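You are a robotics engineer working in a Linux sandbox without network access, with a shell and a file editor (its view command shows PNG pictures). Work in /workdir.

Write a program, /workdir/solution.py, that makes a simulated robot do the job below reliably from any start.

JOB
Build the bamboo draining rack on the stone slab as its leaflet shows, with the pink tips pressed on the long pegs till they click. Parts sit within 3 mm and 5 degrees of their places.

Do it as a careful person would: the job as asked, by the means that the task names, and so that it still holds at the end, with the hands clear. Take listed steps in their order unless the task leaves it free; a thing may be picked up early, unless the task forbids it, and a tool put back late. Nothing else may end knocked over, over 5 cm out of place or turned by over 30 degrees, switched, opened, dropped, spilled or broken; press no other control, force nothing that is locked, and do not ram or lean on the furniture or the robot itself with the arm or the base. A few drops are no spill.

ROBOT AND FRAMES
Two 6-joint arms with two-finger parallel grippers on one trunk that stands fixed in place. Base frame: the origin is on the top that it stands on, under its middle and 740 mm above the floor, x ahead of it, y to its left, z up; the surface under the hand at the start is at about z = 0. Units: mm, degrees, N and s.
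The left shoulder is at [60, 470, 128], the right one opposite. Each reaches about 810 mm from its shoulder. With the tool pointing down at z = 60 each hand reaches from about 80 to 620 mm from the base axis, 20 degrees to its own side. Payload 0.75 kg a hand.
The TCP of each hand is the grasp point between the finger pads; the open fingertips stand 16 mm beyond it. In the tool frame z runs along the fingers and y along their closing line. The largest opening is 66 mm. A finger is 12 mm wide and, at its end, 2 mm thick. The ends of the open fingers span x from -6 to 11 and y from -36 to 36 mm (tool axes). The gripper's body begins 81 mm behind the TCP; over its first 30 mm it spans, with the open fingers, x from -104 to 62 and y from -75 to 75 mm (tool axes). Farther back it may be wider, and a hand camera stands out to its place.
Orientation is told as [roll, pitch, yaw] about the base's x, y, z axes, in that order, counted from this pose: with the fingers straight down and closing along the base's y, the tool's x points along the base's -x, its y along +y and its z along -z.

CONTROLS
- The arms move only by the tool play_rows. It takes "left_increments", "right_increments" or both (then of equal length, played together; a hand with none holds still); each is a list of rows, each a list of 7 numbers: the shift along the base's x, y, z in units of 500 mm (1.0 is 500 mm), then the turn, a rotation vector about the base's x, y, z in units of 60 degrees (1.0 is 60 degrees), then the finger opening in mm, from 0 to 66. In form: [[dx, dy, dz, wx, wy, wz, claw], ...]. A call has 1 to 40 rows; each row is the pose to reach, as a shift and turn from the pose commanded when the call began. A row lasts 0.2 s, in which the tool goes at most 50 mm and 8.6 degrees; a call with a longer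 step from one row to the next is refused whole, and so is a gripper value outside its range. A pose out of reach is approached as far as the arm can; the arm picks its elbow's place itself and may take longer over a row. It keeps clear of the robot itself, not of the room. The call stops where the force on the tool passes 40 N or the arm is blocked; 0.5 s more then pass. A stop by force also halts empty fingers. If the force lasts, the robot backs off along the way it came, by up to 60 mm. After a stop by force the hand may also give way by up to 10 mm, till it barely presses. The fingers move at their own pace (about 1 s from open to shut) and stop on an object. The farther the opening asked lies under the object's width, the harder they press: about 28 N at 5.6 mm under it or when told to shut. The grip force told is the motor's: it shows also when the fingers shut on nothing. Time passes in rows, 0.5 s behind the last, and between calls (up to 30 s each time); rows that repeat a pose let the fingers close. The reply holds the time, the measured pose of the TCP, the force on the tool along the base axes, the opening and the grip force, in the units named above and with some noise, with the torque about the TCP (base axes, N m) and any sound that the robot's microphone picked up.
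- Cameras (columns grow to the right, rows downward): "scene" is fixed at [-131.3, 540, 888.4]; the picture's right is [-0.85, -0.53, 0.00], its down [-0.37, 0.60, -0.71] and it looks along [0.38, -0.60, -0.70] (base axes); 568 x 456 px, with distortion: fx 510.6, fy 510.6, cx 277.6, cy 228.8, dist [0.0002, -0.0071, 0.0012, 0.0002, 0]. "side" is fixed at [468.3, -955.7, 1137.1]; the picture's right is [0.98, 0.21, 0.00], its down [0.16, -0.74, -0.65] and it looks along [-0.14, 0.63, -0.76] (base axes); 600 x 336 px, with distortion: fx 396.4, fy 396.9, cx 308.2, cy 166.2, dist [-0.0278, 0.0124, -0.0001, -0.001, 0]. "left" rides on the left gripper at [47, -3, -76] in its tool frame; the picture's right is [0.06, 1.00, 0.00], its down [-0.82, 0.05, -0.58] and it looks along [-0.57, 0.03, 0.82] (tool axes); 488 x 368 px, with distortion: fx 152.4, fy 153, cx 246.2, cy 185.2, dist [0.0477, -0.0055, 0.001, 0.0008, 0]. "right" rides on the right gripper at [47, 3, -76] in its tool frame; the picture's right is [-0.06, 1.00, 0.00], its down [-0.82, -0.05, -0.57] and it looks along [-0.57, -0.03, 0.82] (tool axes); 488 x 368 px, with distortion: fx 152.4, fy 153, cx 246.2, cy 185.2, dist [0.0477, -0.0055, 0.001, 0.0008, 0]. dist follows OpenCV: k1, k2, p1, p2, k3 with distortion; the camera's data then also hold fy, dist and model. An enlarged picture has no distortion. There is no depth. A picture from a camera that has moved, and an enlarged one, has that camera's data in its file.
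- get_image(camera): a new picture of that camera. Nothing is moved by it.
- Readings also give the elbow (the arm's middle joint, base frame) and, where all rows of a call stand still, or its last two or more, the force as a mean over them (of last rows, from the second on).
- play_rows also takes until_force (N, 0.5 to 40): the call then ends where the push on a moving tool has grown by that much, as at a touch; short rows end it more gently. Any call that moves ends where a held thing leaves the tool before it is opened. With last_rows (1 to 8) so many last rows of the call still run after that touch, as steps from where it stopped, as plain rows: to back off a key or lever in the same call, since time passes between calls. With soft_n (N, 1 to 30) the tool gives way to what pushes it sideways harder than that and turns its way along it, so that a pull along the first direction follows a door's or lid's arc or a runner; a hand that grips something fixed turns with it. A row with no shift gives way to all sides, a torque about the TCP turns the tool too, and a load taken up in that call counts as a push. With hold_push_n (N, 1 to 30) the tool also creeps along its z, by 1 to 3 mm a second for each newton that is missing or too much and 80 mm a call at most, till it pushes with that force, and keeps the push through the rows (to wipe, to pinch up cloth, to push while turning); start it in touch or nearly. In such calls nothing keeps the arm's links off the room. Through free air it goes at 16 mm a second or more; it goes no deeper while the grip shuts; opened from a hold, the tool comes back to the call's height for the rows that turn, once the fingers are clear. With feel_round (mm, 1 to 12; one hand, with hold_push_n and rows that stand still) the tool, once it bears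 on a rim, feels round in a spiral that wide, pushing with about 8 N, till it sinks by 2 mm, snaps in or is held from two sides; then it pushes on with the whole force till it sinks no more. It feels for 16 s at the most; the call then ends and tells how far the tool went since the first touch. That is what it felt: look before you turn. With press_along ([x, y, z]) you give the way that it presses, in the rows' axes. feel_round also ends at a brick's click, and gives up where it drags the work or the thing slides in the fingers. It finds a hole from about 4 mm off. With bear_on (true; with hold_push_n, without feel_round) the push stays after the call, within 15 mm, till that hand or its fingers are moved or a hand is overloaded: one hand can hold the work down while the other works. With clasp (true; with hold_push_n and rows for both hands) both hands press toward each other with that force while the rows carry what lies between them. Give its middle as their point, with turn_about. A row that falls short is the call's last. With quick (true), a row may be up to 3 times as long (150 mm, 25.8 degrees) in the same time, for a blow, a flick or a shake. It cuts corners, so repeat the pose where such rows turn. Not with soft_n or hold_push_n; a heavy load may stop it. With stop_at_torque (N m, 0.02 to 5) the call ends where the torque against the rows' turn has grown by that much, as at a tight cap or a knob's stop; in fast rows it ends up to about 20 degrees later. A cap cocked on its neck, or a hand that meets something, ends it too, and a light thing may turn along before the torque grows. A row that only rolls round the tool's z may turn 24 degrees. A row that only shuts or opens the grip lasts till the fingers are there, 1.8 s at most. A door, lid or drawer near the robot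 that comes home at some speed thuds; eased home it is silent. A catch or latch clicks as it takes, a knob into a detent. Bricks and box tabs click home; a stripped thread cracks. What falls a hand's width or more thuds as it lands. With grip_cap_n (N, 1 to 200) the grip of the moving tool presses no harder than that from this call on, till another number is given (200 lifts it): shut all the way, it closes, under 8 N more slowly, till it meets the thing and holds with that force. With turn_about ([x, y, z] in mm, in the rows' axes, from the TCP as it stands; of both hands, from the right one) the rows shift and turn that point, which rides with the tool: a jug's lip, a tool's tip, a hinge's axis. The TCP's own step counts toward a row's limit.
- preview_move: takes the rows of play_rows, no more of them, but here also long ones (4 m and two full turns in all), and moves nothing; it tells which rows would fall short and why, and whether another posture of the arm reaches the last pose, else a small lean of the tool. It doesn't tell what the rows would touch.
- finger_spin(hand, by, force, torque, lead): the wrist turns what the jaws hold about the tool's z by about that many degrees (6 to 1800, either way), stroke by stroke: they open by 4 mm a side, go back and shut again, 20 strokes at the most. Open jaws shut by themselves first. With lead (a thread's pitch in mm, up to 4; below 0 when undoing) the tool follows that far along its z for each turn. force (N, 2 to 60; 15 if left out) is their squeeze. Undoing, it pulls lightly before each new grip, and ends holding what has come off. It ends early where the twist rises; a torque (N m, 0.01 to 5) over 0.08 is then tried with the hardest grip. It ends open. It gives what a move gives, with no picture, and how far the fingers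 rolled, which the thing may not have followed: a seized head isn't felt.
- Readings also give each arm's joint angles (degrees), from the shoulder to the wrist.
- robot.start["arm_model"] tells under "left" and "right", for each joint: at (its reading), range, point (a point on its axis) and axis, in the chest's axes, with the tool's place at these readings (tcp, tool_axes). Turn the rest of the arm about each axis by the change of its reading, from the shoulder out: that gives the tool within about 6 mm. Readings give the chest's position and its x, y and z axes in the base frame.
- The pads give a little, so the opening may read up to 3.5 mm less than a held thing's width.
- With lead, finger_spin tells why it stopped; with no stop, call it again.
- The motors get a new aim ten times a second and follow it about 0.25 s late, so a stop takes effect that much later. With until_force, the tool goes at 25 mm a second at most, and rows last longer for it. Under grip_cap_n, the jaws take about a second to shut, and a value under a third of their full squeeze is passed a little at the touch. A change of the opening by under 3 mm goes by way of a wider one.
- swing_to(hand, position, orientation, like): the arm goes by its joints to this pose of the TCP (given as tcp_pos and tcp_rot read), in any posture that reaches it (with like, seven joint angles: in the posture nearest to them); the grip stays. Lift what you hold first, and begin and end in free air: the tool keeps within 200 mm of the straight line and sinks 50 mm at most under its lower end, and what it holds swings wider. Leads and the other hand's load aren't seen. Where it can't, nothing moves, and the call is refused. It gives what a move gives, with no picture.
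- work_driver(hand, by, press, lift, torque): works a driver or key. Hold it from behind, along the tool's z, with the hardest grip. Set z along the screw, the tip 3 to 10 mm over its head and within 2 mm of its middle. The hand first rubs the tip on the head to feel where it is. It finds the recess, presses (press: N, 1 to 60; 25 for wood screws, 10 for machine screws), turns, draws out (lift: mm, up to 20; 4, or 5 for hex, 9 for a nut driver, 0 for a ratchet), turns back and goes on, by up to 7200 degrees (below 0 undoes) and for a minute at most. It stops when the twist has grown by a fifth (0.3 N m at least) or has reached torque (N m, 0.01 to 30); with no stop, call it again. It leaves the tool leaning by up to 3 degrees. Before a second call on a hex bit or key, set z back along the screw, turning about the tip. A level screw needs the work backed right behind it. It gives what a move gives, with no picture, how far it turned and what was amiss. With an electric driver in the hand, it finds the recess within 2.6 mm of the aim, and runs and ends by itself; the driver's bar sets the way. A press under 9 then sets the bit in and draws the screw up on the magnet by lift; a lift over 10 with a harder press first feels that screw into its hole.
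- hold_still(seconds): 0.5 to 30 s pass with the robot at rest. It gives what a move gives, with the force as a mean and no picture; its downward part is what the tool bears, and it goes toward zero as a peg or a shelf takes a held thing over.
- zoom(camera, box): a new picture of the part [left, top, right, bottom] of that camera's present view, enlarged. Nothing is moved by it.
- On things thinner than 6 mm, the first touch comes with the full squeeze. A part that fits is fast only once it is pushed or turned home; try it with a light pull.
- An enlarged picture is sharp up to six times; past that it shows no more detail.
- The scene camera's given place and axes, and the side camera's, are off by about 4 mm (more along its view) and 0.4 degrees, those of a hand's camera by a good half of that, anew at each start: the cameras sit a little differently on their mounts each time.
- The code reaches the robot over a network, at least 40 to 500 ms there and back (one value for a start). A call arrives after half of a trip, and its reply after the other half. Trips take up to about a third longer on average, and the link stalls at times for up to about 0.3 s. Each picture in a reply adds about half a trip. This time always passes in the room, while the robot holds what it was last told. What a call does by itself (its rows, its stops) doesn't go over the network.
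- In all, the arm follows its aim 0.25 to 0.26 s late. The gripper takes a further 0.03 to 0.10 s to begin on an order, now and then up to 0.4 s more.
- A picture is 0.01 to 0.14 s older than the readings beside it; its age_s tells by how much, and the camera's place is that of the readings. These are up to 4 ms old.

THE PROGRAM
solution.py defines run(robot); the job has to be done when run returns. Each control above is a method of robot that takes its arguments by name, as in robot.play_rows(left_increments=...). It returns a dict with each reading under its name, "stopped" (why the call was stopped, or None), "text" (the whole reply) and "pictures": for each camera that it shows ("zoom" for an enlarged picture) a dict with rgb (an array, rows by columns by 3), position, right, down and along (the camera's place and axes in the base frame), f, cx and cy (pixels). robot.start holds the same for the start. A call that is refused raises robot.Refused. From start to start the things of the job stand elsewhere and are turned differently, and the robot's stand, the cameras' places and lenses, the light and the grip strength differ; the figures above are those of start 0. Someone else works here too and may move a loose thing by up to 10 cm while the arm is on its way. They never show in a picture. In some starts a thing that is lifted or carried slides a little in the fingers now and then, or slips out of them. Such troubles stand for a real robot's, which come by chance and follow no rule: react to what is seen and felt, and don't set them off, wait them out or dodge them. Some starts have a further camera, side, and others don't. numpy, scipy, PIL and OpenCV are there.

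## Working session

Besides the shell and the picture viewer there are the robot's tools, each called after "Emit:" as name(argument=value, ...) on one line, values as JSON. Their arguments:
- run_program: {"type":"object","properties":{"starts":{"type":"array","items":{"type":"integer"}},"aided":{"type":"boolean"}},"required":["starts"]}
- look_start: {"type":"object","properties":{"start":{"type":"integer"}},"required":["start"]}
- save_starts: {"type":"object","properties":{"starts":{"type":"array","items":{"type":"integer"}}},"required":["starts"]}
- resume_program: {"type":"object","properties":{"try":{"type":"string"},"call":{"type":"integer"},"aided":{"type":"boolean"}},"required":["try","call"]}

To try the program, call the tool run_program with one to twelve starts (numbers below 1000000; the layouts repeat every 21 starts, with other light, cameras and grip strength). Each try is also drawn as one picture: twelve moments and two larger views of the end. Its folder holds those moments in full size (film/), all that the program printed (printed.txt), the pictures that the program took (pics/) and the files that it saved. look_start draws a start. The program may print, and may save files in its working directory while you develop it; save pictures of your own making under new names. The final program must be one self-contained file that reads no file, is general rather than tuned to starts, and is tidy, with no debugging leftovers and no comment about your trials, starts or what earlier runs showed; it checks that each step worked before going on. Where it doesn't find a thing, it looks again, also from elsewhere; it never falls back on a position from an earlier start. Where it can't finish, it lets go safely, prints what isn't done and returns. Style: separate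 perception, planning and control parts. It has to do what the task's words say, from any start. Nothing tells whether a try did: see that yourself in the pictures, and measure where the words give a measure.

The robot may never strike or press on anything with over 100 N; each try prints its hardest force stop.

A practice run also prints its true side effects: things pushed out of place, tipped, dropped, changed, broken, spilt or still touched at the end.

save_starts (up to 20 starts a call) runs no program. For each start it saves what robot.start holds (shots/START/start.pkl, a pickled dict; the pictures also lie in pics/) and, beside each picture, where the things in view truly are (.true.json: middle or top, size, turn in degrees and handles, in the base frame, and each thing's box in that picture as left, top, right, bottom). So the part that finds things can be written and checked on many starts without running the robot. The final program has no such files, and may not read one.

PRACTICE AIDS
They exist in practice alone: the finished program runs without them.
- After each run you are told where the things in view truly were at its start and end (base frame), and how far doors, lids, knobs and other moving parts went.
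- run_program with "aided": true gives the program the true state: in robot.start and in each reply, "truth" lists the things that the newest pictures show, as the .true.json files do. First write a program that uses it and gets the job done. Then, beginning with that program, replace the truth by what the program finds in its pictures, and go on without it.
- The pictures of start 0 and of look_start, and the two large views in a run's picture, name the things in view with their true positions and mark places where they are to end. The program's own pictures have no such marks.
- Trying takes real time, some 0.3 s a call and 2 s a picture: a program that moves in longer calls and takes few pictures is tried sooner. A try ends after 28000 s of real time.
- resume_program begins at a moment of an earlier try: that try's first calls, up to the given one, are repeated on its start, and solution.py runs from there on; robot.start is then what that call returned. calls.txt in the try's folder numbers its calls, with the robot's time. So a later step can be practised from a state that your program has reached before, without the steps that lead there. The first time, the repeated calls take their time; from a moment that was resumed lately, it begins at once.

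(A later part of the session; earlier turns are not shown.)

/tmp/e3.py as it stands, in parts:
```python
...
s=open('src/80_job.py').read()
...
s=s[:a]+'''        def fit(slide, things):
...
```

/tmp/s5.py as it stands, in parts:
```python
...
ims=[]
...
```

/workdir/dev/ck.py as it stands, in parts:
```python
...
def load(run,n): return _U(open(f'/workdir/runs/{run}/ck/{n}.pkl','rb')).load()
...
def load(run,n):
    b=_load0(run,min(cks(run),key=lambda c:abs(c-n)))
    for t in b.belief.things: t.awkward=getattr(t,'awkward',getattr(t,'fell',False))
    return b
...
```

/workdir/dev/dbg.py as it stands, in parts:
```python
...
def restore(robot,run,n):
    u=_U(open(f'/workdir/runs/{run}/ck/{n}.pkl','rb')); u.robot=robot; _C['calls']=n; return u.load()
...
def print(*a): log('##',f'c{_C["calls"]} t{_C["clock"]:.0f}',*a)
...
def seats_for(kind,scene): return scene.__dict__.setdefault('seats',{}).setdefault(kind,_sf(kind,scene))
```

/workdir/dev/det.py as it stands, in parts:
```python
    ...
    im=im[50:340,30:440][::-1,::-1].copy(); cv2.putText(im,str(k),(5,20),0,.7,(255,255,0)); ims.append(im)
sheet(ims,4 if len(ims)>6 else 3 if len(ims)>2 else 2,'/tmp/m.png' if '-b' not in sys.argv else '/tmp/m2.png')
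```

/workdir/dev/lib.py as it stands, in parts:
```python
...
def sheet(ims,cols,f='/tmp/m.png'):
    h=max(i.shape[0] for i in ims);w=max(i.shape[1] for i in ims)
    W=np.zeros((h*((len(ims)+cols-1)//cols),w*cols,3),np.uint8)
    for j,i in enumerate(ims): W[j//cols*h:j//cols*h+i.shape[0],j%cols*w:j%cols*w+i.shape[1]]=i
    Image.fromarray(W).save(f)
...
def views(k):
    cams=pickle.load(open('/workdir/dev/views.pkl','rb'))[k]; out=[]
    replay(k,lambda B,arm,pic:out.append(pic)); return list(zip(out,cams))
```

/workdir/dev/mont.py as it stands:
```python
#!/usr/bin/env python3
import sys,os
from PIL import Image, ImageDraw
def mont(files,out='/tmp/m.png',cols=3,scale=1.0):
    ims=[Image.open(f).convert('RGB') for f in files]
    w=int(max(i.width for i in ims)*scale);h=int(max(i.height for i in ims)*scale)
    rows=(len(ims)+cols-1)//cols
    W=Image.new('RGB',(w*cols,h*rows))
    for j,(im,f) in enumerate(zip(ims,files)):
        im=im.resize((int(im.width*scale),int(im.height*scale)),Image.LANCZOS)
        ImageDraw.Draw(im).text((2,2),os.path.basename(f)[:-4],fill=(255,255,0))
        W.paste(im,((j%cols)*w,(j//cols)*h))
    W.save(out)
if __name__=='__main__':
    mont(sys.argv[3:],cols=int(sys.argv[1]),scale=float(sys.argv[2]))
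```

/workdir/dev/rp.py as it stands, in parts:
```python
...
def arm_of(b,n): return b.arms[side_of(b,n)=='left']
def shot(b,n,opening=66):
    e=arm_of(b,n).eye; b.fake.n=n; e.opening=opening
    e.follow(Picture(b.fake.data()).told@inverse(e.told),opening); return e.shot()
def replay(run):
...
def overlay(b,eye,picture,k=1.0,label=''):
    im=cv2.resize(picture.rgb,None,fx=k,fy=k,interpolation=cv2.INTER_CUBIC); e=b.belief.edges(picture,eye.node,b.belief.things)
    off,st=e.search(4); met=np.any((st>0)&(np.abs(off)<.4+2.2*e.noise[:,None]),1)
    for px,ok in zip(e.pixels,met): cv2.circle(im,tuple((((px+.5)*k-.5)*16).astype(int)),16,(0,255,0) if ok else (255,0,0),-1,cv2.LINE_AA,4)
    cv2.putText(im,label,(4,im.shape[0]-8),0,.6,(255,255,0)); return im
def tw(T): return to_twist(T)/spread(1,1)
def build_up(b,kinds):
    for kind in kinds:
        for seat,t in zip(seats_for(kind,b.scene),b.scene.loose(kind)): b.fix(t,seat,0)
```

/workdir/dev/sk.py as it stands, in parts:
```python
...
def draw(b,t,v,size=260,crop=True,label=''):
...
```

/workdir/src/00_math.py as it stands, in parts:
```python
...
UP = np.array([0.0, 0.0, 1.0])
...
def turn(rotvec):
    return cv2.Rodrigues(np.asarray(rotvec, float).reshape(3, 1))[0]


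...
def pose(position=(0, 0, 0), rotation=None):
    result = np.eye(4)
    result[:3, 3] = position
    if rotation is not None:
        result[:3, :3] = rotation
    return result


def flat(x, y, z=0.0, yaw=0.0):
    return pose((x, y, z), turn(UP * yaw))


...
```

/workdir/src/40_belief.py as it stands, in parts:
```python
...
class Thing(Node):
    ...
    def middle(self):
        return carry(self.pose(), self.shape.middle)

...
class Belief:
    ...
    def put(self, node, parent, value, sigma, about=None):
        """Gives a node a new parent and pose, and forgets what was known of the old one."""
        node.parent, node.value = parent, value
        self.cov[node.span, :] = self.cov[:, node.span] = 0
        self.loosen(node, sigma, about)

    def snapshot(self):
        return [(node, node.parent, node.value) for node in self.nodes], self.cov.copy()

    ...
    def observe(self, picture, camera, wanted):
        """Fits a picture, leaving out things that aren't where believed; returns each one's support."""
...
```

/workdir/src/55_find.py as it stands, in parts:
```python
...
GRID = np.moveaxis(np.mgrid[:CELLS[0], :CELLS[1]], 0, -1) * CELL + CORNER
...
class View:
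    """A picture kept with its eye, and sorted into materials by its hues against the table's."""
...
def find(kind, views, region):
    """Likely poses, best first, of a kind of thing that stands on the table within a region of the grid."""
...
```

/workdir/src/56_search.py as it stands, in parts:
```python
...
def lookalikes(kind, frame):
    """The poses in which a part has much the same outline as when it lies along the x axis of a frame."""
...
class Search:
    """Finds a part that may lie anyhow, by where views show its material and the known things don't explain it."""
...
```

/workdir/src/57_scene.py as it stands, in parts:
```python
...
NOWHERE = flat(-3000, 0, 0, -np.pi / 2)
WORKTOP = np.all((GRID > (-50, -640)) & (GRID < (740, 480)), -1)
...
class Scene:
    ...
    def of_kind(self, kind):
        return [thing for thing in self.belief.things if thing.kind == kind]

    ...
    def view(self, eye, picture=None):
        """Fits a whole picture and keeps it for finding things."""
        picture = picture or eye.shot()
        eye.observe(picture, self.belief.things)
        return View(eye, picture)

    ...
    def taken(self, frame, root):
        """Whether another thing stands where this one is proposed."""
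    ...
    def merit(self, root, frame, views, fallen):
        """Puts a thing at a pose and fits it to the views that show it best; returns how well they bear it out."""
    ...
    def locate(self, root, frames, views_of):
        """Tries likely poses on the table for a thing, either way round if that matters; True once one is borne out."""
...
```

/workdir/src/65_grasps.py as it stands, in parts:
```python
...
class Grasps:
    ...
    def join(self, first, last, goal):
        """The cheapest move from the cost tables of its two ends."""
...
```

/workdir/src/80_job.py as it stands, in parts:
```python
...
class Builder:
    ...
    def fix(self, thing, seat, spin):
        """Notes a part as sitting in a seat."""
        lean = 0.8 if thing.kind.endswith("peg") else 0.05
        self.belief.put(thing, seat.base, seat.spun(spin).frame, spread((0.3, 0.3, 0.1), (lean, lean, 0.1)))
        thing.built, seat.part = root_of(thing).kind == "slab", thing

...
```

View /tmp/m.png

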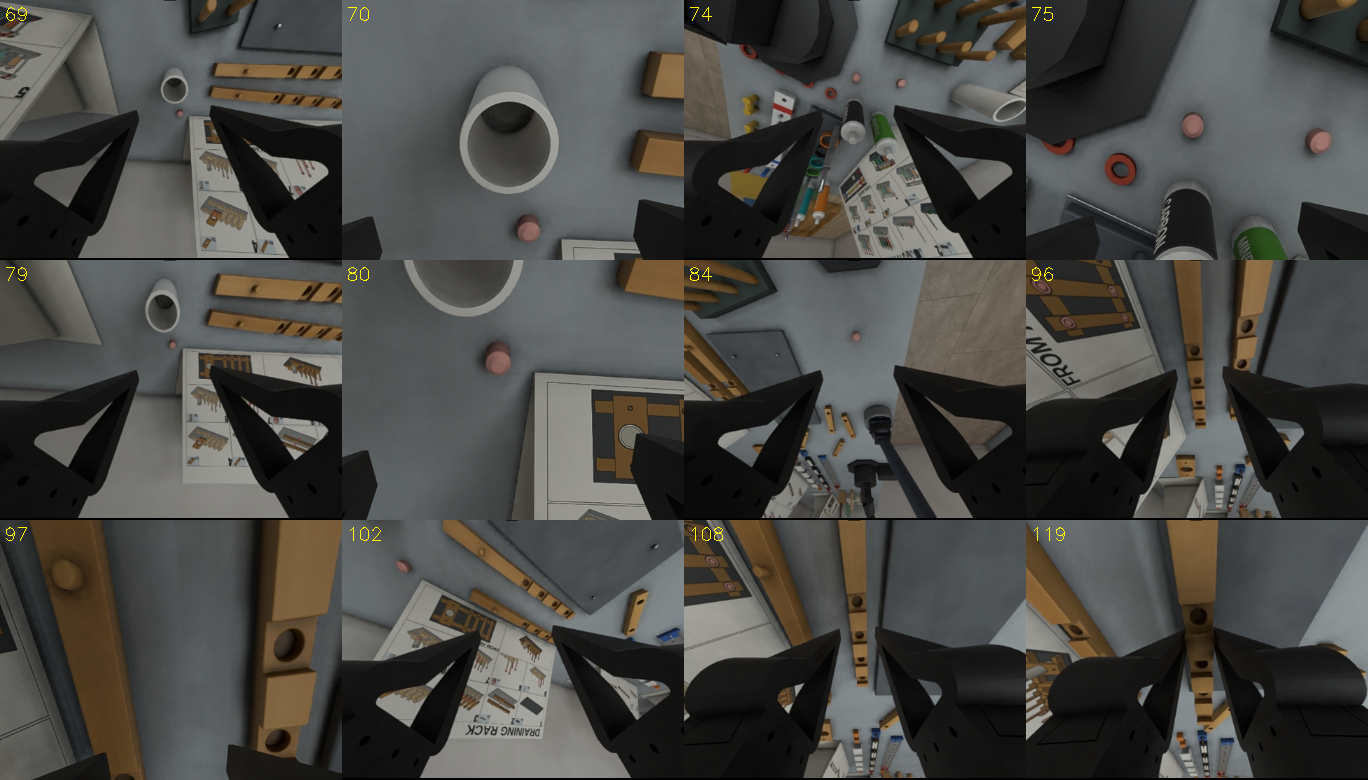

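```bash
cd /workdir; cat > /tmp/r94.py <<'EOF'
exec(open('/workdir/dev/rp.py').read())
b=replay('039_start94'); e=b.arms[0].eye; r=b.scene.of_kind('rail')[0]; ims=[]
e.observe(shot(b,96,42),b.belief.things)
spot=r.middle(); views=[b.scene.view(e,shot(b,102))]
region = WORKTOP & (np.linalg.norm(GRID - spot[:2], axis=-1) < 200)
frames=find('rail',views,region); print([tw(f).round() for f in frames])
for f in frames[:3]:
  for spin in (0,np.pi):
    before=b.belief.snapshot(); m=b.scene.merit(r,f@flat(0,0,0,spin),views,False); print(b.scene.taken(f,r),m,tw(r.pose()).round()); 
    if not b.scene.taken(f,r): ims.append(overlay(b,e,views[0].picture,1.4,str(m))[:300])
    b.belief.restore(before)
b.scene.locate(r,frames,lambda f:views); print(tw(r.pose()).round())
b.fix(b.scene.of_kind('rail')[1],seats_for('rail',b.scene)[1],0)
for n,op in ((145,42),(146,42),(155,20),(156,20)):
    p=shot(b,n,op); 
    if n<150: sup=e.observe(p,b.belief.things); print(n,sup.get(r))
    ims.append(overlay(b,e,p,.8,str(n)))
sheet(ims[:2],2,'/tmp/m2.png'); sheet(ims[-4:],4,'/tmp/m3.png')
sheet([np.array(Image.open(f)) for f in ('/tmp/m2.png','/tmp/m3.png')],1)
EOF
python3 /tmp/r94.py; sed -n '/^class View/,/^def carve/p' src/55_find.py | sed -n '/def agreement/,/^def /p'
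```

```text
[array([ 414., -162.,    0.,    0.,    0.,   93.]), array([ 504., -138.,    0.,    0.,    0.,   87.]), array([ 408., -120.,    0.,    0.,    0.,   87.]), array([ 414., -186.,    0.,    0.,    0.,   99.]), array([408., -96.,   0.,   0.,   0.,  99.]), array([ 498., -186.,    0.,    0.,    0.,   84.]), array([ 504., -114.,    0.,    0.,    0.,   84.])]
True [0.86 0.51] [ 413. -171.   -0.   -0.   -0.   92.]
True [0.96 0.83] [ 414. -171.   -0.    0.   -0.  -88.]
False [0.14 0.12] [ 504. -138.    0.    0.    0.   87.]
False [0.41 0.43] [ 499. -152.   -0.    0.   -0.  -89.]
True [0.55 0.46] [ 411. -126.   -0.   -0.   -0.   92.]
True [0.4  0.37] [ 412. -126.   -0.    0.   -0.  -88.]
[ 498. -107.   -0.   -0.   -0.   91.]
145 0.5099089348919142
146 0.660023850412159
    def agreement(self, things, thing):
        """The share of a thing's pixels that have its material, and how like its expected shading they are."""
        camera, picture = self.camera(), self.picture
        corners = self.pixels(carry(thing.pose(), box_points(thing.shape.low, thing.shape.high, 40)))[0]
        low, high = np.clip(corners.min(0), 0, picture.size - 1), np.clip(corners.max(0), 0, picture.size - 1)
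        step = max(1, np.sqrt(np.prod(high - low) / 5000))
        pixels = np.rint(np.mgrid[low[0]:high[0] + 0.1:step, low[1]:high[1] + 0.1:step].reshape(2, -1).T).astype(int)
        rays = picture.rays(pixels) @ camera[:3, :3].T
        _, owner, _, tones = trace([(other.shape, other.pose()) for other in things], camera[:3, 3], rays)
        own = (owner == things.index(thing)) & picture.shows(pixels)
        if own.sum() < 12:
            return None
        x, y = pixels[own].T
        expected, actual = (level - level.mean() for level in (tones[own, 0], picture.tones[y, x, 0]))
        return float(self.materials[thing.shape.material][y, x].mean()), float(unit(expected) @ unit(actual))


def known_mean(values, axis, default):Traceback (most recent call last):
  File "/tmp/r94.py", line 17, in <module>
    ims.append(overlay(b,e,p,.8,str(n)))
               ~~~~~~~^^^^^^^^^^^^^^^^^
  File "<string>", line 33, in overlay
  File "/workdir/src/20_edges.py", line 155, in search
    tones, colours = (sum(Picture.sample(image, line + s * self.tangent[:, None]) for s in (-1.2, 0, 1.2)) / 3
    ^^^^^^^^^^^^^^
  File "/workdir/src/20_edges.py", line 155, in <genexpr>
    tones, colours = (sum(Picture.sample(image, line + s * self.tangent[:, None]) for s in (-1.2, 0, 1.2)) / 3
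                      ~~~^^^^^^^^^^^^^^^^^^^^^^^^^^^^^^^^^^^^^^^^^^^^^^^^^^^^^^^^^^^^^^^^^^^^^^^^^^^^^^^^^
  File "/workdir/src/20_edges.py", line 155, in <genexpr>
    tones, colours = (sum(Picture.sample(image, line + s * self.tangent[:, None]) for s in (-1.2, 0, 1.2)) / 3
                          ~~~~~~~~~~~~~~^^^^^^^^^^^^^^^^^^^^^^^^^^^^^^^^^^^^^^^^^
  File "/workdir/src/20_edges.py", line 66, in sample
    return cv2.remap(image, pixels.astype(np.float32), None, cv2.INTER_LINEAR, borderMode=cv2.BORDER_REPLICATE)
           ~~~~~~~~~^^^^^^^^^^^^^^^^^^^^^^^^^^^^^^^^^^^^^^^^^^^^^^^^^^^^^^^^^^^^^^^^^^^^^^^^^^^^^^^^^^^^^^^^^^^
cv2.error: OpenCV(4.12.0) /io/opencv/modules/imgproc/src/imgwarp.cpp:1703: error: (-215:Assertion failed) !_map1.empty() in function 'remap'
```

View /tmp/m.png

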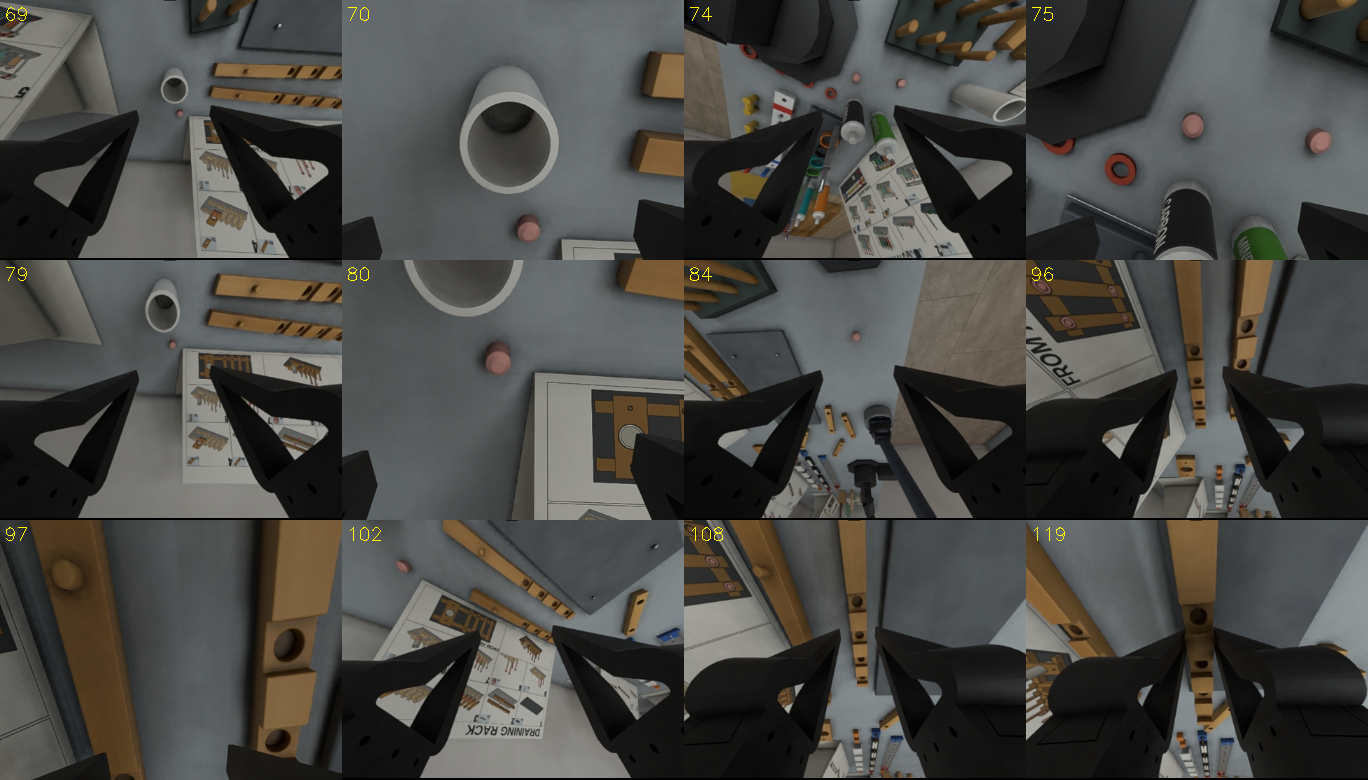

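```bash
cd /workdir; cat > /tmp/pl.py <<'EOF'
import sys,os,json,numpy as np
d=f'/workdir/runs/{sys.argv[1]}/pics/'; a,z=int(sys.argv[2]),int(sys.argv[3]); out=[]
for f in sorted(os.listdir(d),key=lambda f:int(f.split('_')[0])):
    if f.endswith('.json') and 'true' not in f and a<=int(f.split('_')[0])<=z:
        n,k=f[:-5].split('_')
        out.append(f"{n}{k[0]}"+('' if k=='zoom' else str(np.round(json.load(open(d+f))['position']).astype(int).tolist()).replace(' ','')))
print(' '.join(out))
EOF
python3 /tmp/pl.py 039_start89 340 700
```

```text
340z 351l[142,76,114] 352z 361l[143,81,109] 368r[151,-26,140] 369z 377r[257,-224,174] 378z 381r[258,-225,169] 382z 384z 394z 399r[186,-369,240] 400z 407r[354,-90,243] 408z 412r[316,-61,237] 413z 415z 427z 433l[271,108,282] 434z 435z 436z 441r[247,-184,311] 442z 443z 444z 447r[170,-84,338] 448z 449z 450z 456l[232,71,283] 457z 462r[264,-94,283] 463z 469r[287,-90,168] 470z 476l[230,64,284] 477z 482r[264,-96,282] 483z 489r[228,-370,239] 490z 497r[369,-98,242] 498z 501r[330,-64,244] 502z 504z 517z 523l[271,109,283] 524z 525z 526z 531r[249,-184,311] 532z 533z 534z 537r[357,-179,336] 538z 539z 541z 544r[266,-98,283] 545z 550l[259,84,248] 551z 557l[337,-20,186] 558z 564l[267,121,134] 565z 573l[264,121,124] 578r[264,-96,284] 579z 584l[222,174,273] 585z 591l[220,146,135] 592z 599l[300,13,157] 600z 603l[267,14,155] 604z 606z 614z 620r[265,-97,282] 621z 626r[271,-370,239] 627z 635r[384,-137,242] 636z 639r[349,-64,233] 640z 643z 655z 658r[268,-93,276] 659z 665r[313,-371,239] 666z 673r[196,-64,255] 674z 677r[230,-72,249] 678z 680z 690z 693r[264,-93,283] 694z 700r[256,-91,163]
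```

```bash
cd /workdir; P=runs/039_start89/pics; python3 dev/mont.py 4 0.7 $P/407_right.png $P/412_right.png $P/427_zoom.png $P/433_left.png $P/435_zoom.png $P/443_zoom.png $P/449_zoom.png $P/457_zoom.png $P/463_zoom.png $P/469_right.png $P/477_zoom.png $P/483_zoom.png $P/501_right.png $P/517_zoom.png $P/525_zoom.png $P/533_zoom.png
```

```text
(no output)
```

View /tmp/m.png

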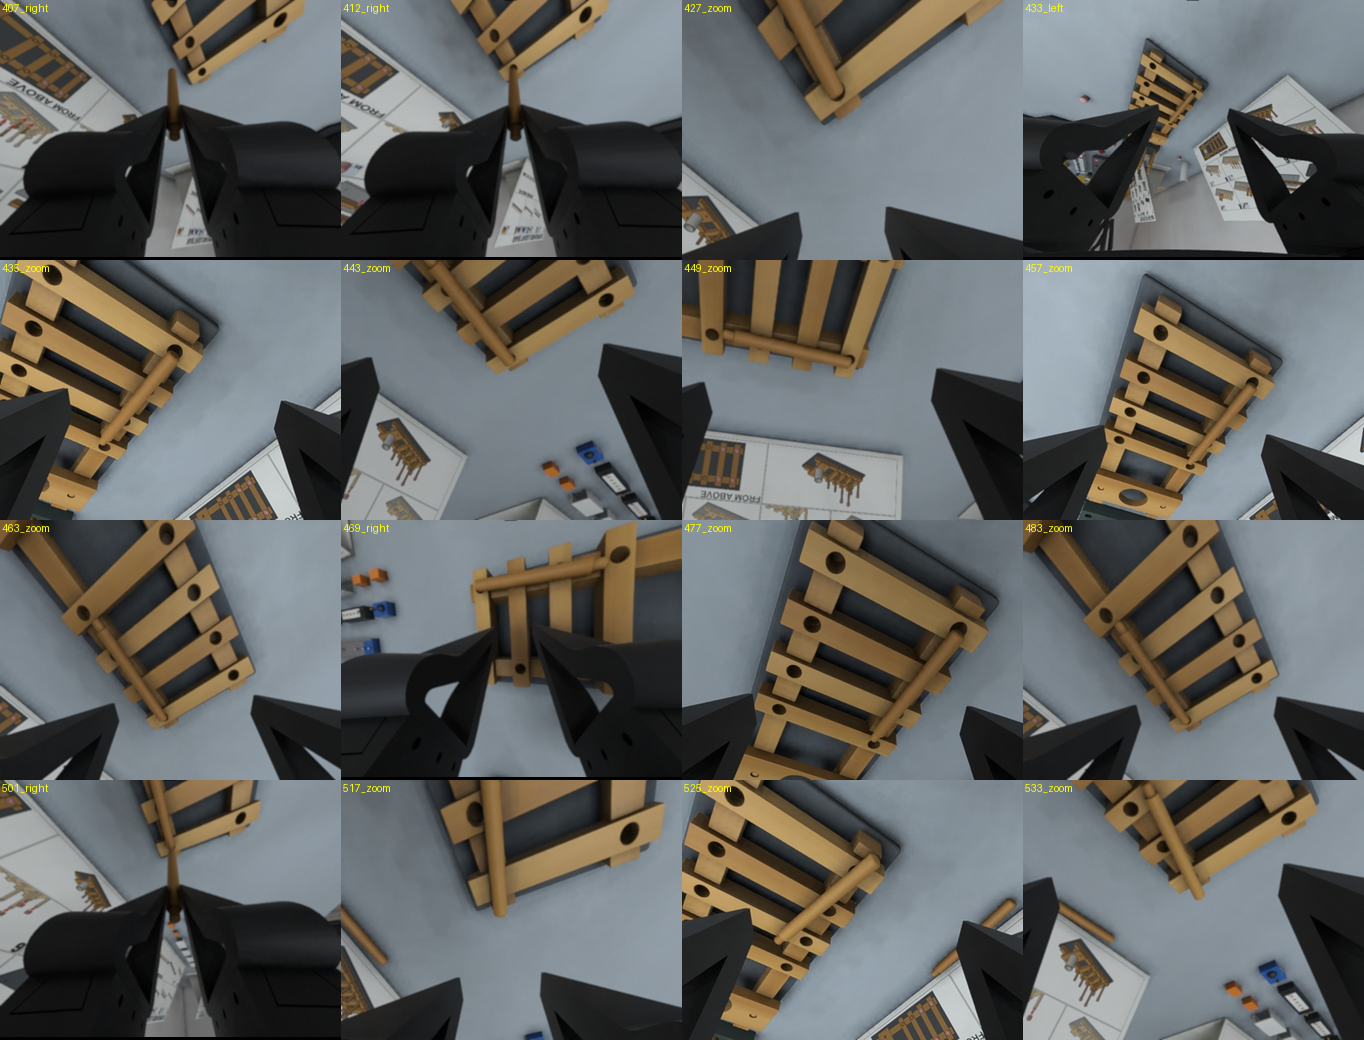

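```bash
cd /workdir; ls runs/039_start89; grep -n "zoom\|get_image" runs/039_start89/calls.txt | awk -F'[: ]' '{print $1}' | wc -l; python3 - <<'EOF'
import os,re
L=[l.split() for l in open('/workdir/runs/039_start89/calls.txt') if l[0].isdigit()]
pics=sorted(int(f.split('_')[0]) for f in os.listdir('/workdir/runs/039_start89/pics') if f.endswith('.png') and not f.startswith('000'))
P=[l for l in L if l[3] in('zoom','get_image')]
m={int(l[0]):p for l,p in zip(P,pics)}
for a,z in ((399,427),(501,517)):
    ca=[k for k,v in m.items() if v==a][0]; cz=[k for k,v in m.items() if v==z][0]
    print(' | '.join(f"{l[0]} {l[1]} {l[3][:4]}{m.get(int(l[0]),'')}" for l in L if ca<=int(l[0])<=cz))
EOF
P=runs/039_start89/pics; python3 dev/mont.py 4 0.7 $P/400_zoom.png $P/408_zoom.png $P/413_zoom.png $P/415_zoom.png; cat $P/427_zoom.json $P/415_zoom.json | cut -c1-400
```

```text
calls.txt
film
film.png
pics
printed.txt
solution.py
258
352 727.8 get_399 | 353 729.1 zoom400 | 354 734.2 play | 355 736.1 play | 356 737.4 play | 357 740.7 play | 358 747.6 play | 359 748.7 swin | 360 749.0 get_407 | 361 749.6 zoom408 | 362 753.0 play | 363 754.0 swin | 364 754.4 get_412 | 365 754.9 zoom413 | 366 758.8 play | 367 759.1 zoom415 | 368 762.8 play | 369 766.1 play | 370 769.5 play | 371 776.5 play | 372 781.3 play | 373 788.3 play | 374 789.6 play | 375 791.3 play | 376 793.2 play | 377 794.3 swin | 378 794.6 zoom427
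449 995.7 get_501 | 450 996.2 zoom502 | 451 1000.5 play | 452 1000.9 zoom504 | 453 1004.5 play | 454 1007.8 play | 455 1011.1 play | 456 1014.4 play | 457 1017.7 play | 458 1022.4 play | 459 1029.4 play | 460 1030.7 play | 461 1032.6 play | 462 1034.4 play | 463 1035.5 swin | 464 1035.9 zoom517
{"position": [314.3, -59.7, 266.7], "right": [-0.7956, 0.5992, 0.0887], "down": [0.4412, 0.4729, 0.7627], "along": [0.415, 0.646, -0.6406], "f": 361.6, "cx": 224.6, "cy": 382.8, "age_s": 0.042}{"position": [313.7, -63.8, 225.0], "right": [-0.7962, 0.5995, 0.0815], "down": [0.4583, 0.5097, 0.7281], "along": [0.3951, 0.6171, -0.6806], "f": 465.4, "cx": 230.2, "cy": 440.3, "age_s": 0.023}
```

View /tmp/m.png

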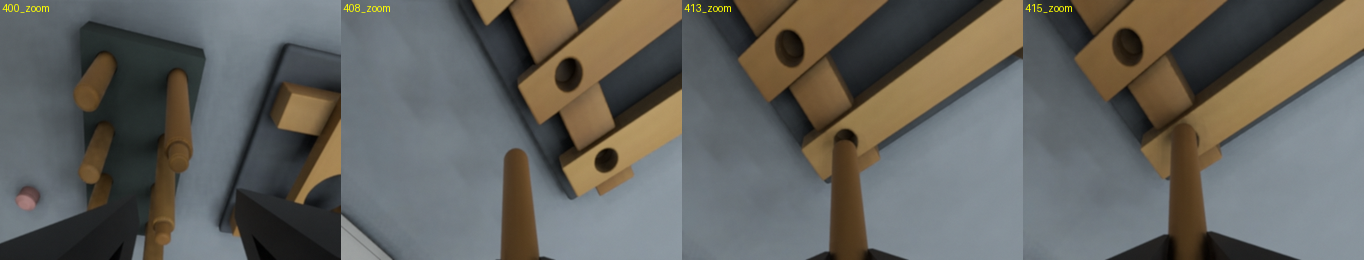

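```bash
cd /workdir; sed -n '1,62p' src/56_search.py; sed -n '/^class View/,/def agreement/p' src/55_find.py
```

```text
# ======================================================================== perception: a part that fell

def laid(shape):
    """The pose that puts a part's middle at the origin and its long axis along x."""
    return pose(rotation=turn((0, 90 * DEG * shape.round, 0))) @ pose(-shape.middle)


def squared(shape, frame, direction):
    """A part's pose, turned about its middle till its nearest face or its round side looks in a direction."""
    local = direction @ frame[:3, :3]
    nearest = np.abs(local) == np.abs(local).max()
    normal = unit(local * ((1, 1, 0) if shape.round and not nearest[2] else nearest))
    swing = Rotation.align_vectors(direction, frame[:3, :3] @ normal)[0].as_matrix()
    return pose(carry(frame, shape.middle), swing @ frame[:3, :3]) @ pose(-shape.middle)


def rested(shape, frame):
    """The pose in which a part rests on the table, if the given one is much like it; else None."""
    rest = squared(shape, frame, UP)
    rest[2, 3] += shape.size[np.argmax(np.abs(rest[2, :3]))] / 2 - carry(rest, shape.middle)[2]
    corners = box_points(shape.low, shape.high, 1e3)
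    return rest if np.abs(carry(rest, corners) - carry(frame, corners))[:, 2].max() < 7 else None


def lookalikes(kind, frame):
    """The poses in which a part has much the same outline as when it lies along the x axis of a frame."""
    if kind == "tip":
        frame = pose(frame[:3, 3])
        turns = [turn(UP * yaw * DEG) for yaw in range(0, 360, 30)] + [turn((0, pitch * DEG, 0)) for pitch in (-90, 90)]
    else:
        turns = [turn(UP * yaw * DEG) @ turn((roll * DEG, 0, 0))
                 for yaw in ((0, 180) if kind in ("rail", "long peg", "cup") else (0,))
                 for roll in ((0, 90, 180, 270) if kind in ("rail", "bar") else (0,))]
    return [frame @ pose(rotation=rotation) @ laid(SHAPES[kind]) for rotation in turns]


def spigot_lead(view, frame):
    """By how many millimetres a view shows more of a long peg's thin end at its top than at its foot."""
    axis = carry(frame, np.arange(-14, LONG_PEG + 15)[:, None] * UP)
    across = unit(np.cross(frame[:3, 2], axis - view.camera()[:3, 3]))
    pixels, shown = view.pixels(axis[:, None] + np.arange(-9, 9.1, 0.5)[:, None] * across[:, None])
    widths = Picture.sample(view.materials[BAMBOO].astype(np.float32), pixels).sum(1)
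    thin = (np.abs(widths / max(np.median(widths), 1) - 0.66) < 0.17) & shown.all(1)
    return int(thin[-30:].sum()) - int(thin[:30].sum())


class Search:
    """Finds a part that may lie anyhow, by where views show its material and the known things don't explain it."""

    LEVELS = np.arange(5, 72, 6)

    def __init__(self, scene, thing):
        self.belief, self.thing, self.maps = scene.belief, thing, {}
        self.clutter = cv2.dilate(np.where(WORKTOP, scene.strangers, 1).astype(np.float32), disc(2))
        solids = [solid for other in self.belief.things if other is not thing for solid in solids_of(other)]
        self.ground = cv2.erode(height_map(solids), disc(1))
        half = np.abs(laid(thing.shape)[:3, :3] @ thing.shape.size) / 2 - 1
        self.length, self.body = half[0], box_points(-half, half, (half[0] / 8 + 3, min(half[1], 15), half[2]))
        if thing.shape.round:
            self.body[:, 1:] *= half[1] / np.maximum(np.linalg.norm(self.body[:, 1:], axis=1, keepdims=True), half[1])

class View:
    """A picture kept with its eye, and sorted into materials by its hues against the table's."""

    def __init__(self, eye, picture, table=None):
        self.eye, self.picture, self.stance = eye, picture, eye.stance()
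        self.table = self.table_tone() if table is None else table
        level, warm, green = np.moveaxis(picture.tones - self.table, -1, 0)
        plain = ramp(np.abs(green), 0.07, 0.04)
        self.level = np.where(warm < 0.25, level, np.nan)
        materials = {
            TABLE: ramp(np.abs(warm), 0.065, 0.045) * plain * ramp(level, -0.4, -0.3),
            STONE: ramp(np.abs(warm), 0.12, 0.07) * plain * ramp(level, -0.6, -0.45),
            BAMBOO: ramp(warm, 0.25, 0.45) * ramp(warm, 1.25, 1.1) * ramp(green, -0.03, 0.02) * ramp(green, 0.35, 0.25),
            PINK: ramp(warm, 0.08, 0.18) * ramp(warm, 0.75, 0.6) * ramp(green + 0.15 * warm, -0.005, -0.04) * ramp(level, -0.5, -0.35),
            WHITE: ramp(warm, 0.035, 0.075) * ramp(warm, 0.35, 0.25) * plain * ramp(level, -0.6, -0.45),
            GREEN: ramp(level, -0.12, -0.24) * ramp(green - 0.15 * warm, 0.02, 0.06) * ramp(np.abs(warm), 0.3, 0.15)}
        self.materials = {material: share.astype(np.float16) for material, share in materials.items()}

    def table_tone(self):
        """The table is the coolest of the large, light surfaces."""
        picture = self.picture
        spots = np.mgrid[0:560:8, -480:480:8, 0:1].reshape(3, -1).T
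        pixels, shown = self.pixels(spots)
        pixels = np.rint(pixels[shown]).astype(int)
        tones = picture.tones[pixels[:, 1], pixels[:, 0]] if shown.sum() > 60 else picture.tones[picture.hidden == 0]
        tones = tones[tones[:, 0] > np.percentile(tones[:, 0], 70) - 0.3]
        return np.median(tones[np.abs(tones[:, 1] - np.percentile(tones[:, 1], 30)) < 0.03], 0)

    def camera(self):
        return self.eye.camera_at(self.stance)

    def pixels(self, points):
        seen = carry(inverse(self.camera()), points)
        pixels = self.picture.project(seen)
        return pixels, self.picture.shows(pixels) & (seen[..., 2] > 10)

    def layer(self, image, height):
        """An image laid on a level plane over the grid; NaN where it shows that plane badly or not at all."""
        points = np.dstack([GRID, np.full(CELLS, height)])
        pixels, shown = self.pixels(points)
        sight = self.camera()[:3, 3] - points
        distance = np.linalg.norm(sight, axis=-1)
        shown &= (sight[..., 2] > 0.45 * distance) & (distance < 4.2 * self.picture.focal[0])
        return np.where(shown, Picture.sample(image.astype(np.float32), pixels), np.nan)

    def silhouettes(self, things):
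        """Where known things are in the picture: the distance to their far side, and where their material shows."""
        camera, depth = self.camera(), np.zeros(self.picture.hidden.shape, np.float32)
        borne_out = np.zeros(depth.shape, np.uint8)
        for thing in things:
            own = np.zeros_like(depth)
            for solid in solids_of(thing):
                seen = carry(inverse(camera), solid)
                if seen[:, 2].min() > 10:
                    outline = np.rint(np.clip(self.picture.project(seen), -3000, 3000)).astype(np.int32)
                    cv2.fillConvexPoly(own, cv2.convexHull(outline), float(np.linalg.norm(seen, axis=1).max() + 20))
            borne_out |= (own > 0) & (self.materials[thing.shape.material] > 0.4)
            depth = np.maximum(depth, own)
        return cv2.dilate(depth, disc(4)), cv2.dilate(borne_out, disc(4))

    def agreement(self, things, thing):
```

```bash
cd /workdir; cat > /tmp/r89.py <<'EOF'
exec(open('/workdir/dev/rp.py').read())
b=replay('039_start89'); build_up(b,['rail','bar','plate'])
peg=min([t for t in b.scene.of_kind('long peg')],key=lambda t:t.middle()[0]); b.belief.put(peg,None,NOWHERE,np.zeros(6))
def V(n,table=None):
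    e=arm_of(b,n).eye; p=shot(b,n)
    return b.scene.view(e,p) if table is None else View(e,p,table)
views=[]; s=Search(b.scene,peg); region=WORKTOP&(np.linalg.norm(GRID-(350,0),axis=-1)<200)
for n,z in ((433,435),(441,443),(447,449)):
    views.append(V(n)); fr=s.frames(views,region); print(n,[(f[:3,3].round(),f[:3,0].round(1)) for f in fr[:3]]); views.append(V(z,views[-1].table))
true=pose((351,-60,50),turn(UP*-np.pi/2))
ims=[]
for f in fr[:2]+[true]:
    for g in lookalikes('long peg',f):
        before=b.belief.snapshot(); m=b.scene.merit(peg,g,views,True); print(m,peg.middle(),peg.pose()[:3,2]); 
        ims+= [draw(b,peg,v,200,label=str(m)) for v in views[1::2]]
        b.belief.restore(before)
sheet(ims,6)
EOF
python3 /tmp/r89.py
```

```text
433 [(array([ 348., -126.,   50.]), array([ 0.1, -1. , -0. ])), (array([323., -67.,  77.]), array([-0.,  0.,  1.])), (array([ 341., -129.,   50.]), array([-0.1, -1. , -0. ]))]
441 [(array([345., -86.,  50.]), array([ 0.,  1., -0.])), (array([342., -67.,  50.]), array([ 0.,  1., -0.])), (array([345., -58.,  50.]), array([ 0.1,  1. , -0. ]))]
447 [(array([297., -41.,  50.]), array([ 1.,  0., -0.])), (array([296., -85.,  50.]), array([ 1.,  0., -0.])), (array([337., -67.,  50.]), array([-0., -1.,  0.]))]
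[ 0.49 -0.01] [298.43 -42.74  50.67] [1.   0.01 0.  ]
[0.48 0.01] [296.02 -42.77  50.62] [-1.   -0.01  0.01]
[0.52 0.16] [297.01 -84.99  48.01] [ 1.   -0.02  0.09]
[0.64 0.14] [295.81 -85.68  50.84] [-1.   -0.01  0.01]
[ 0.36 -0.14] [349.25 -59.78  49.11] [ 0.02 -1.   -0.03]
[ 0.28 -0.05] [348.44 -59.39  48.47] [-0.05  1.    0.03]
```

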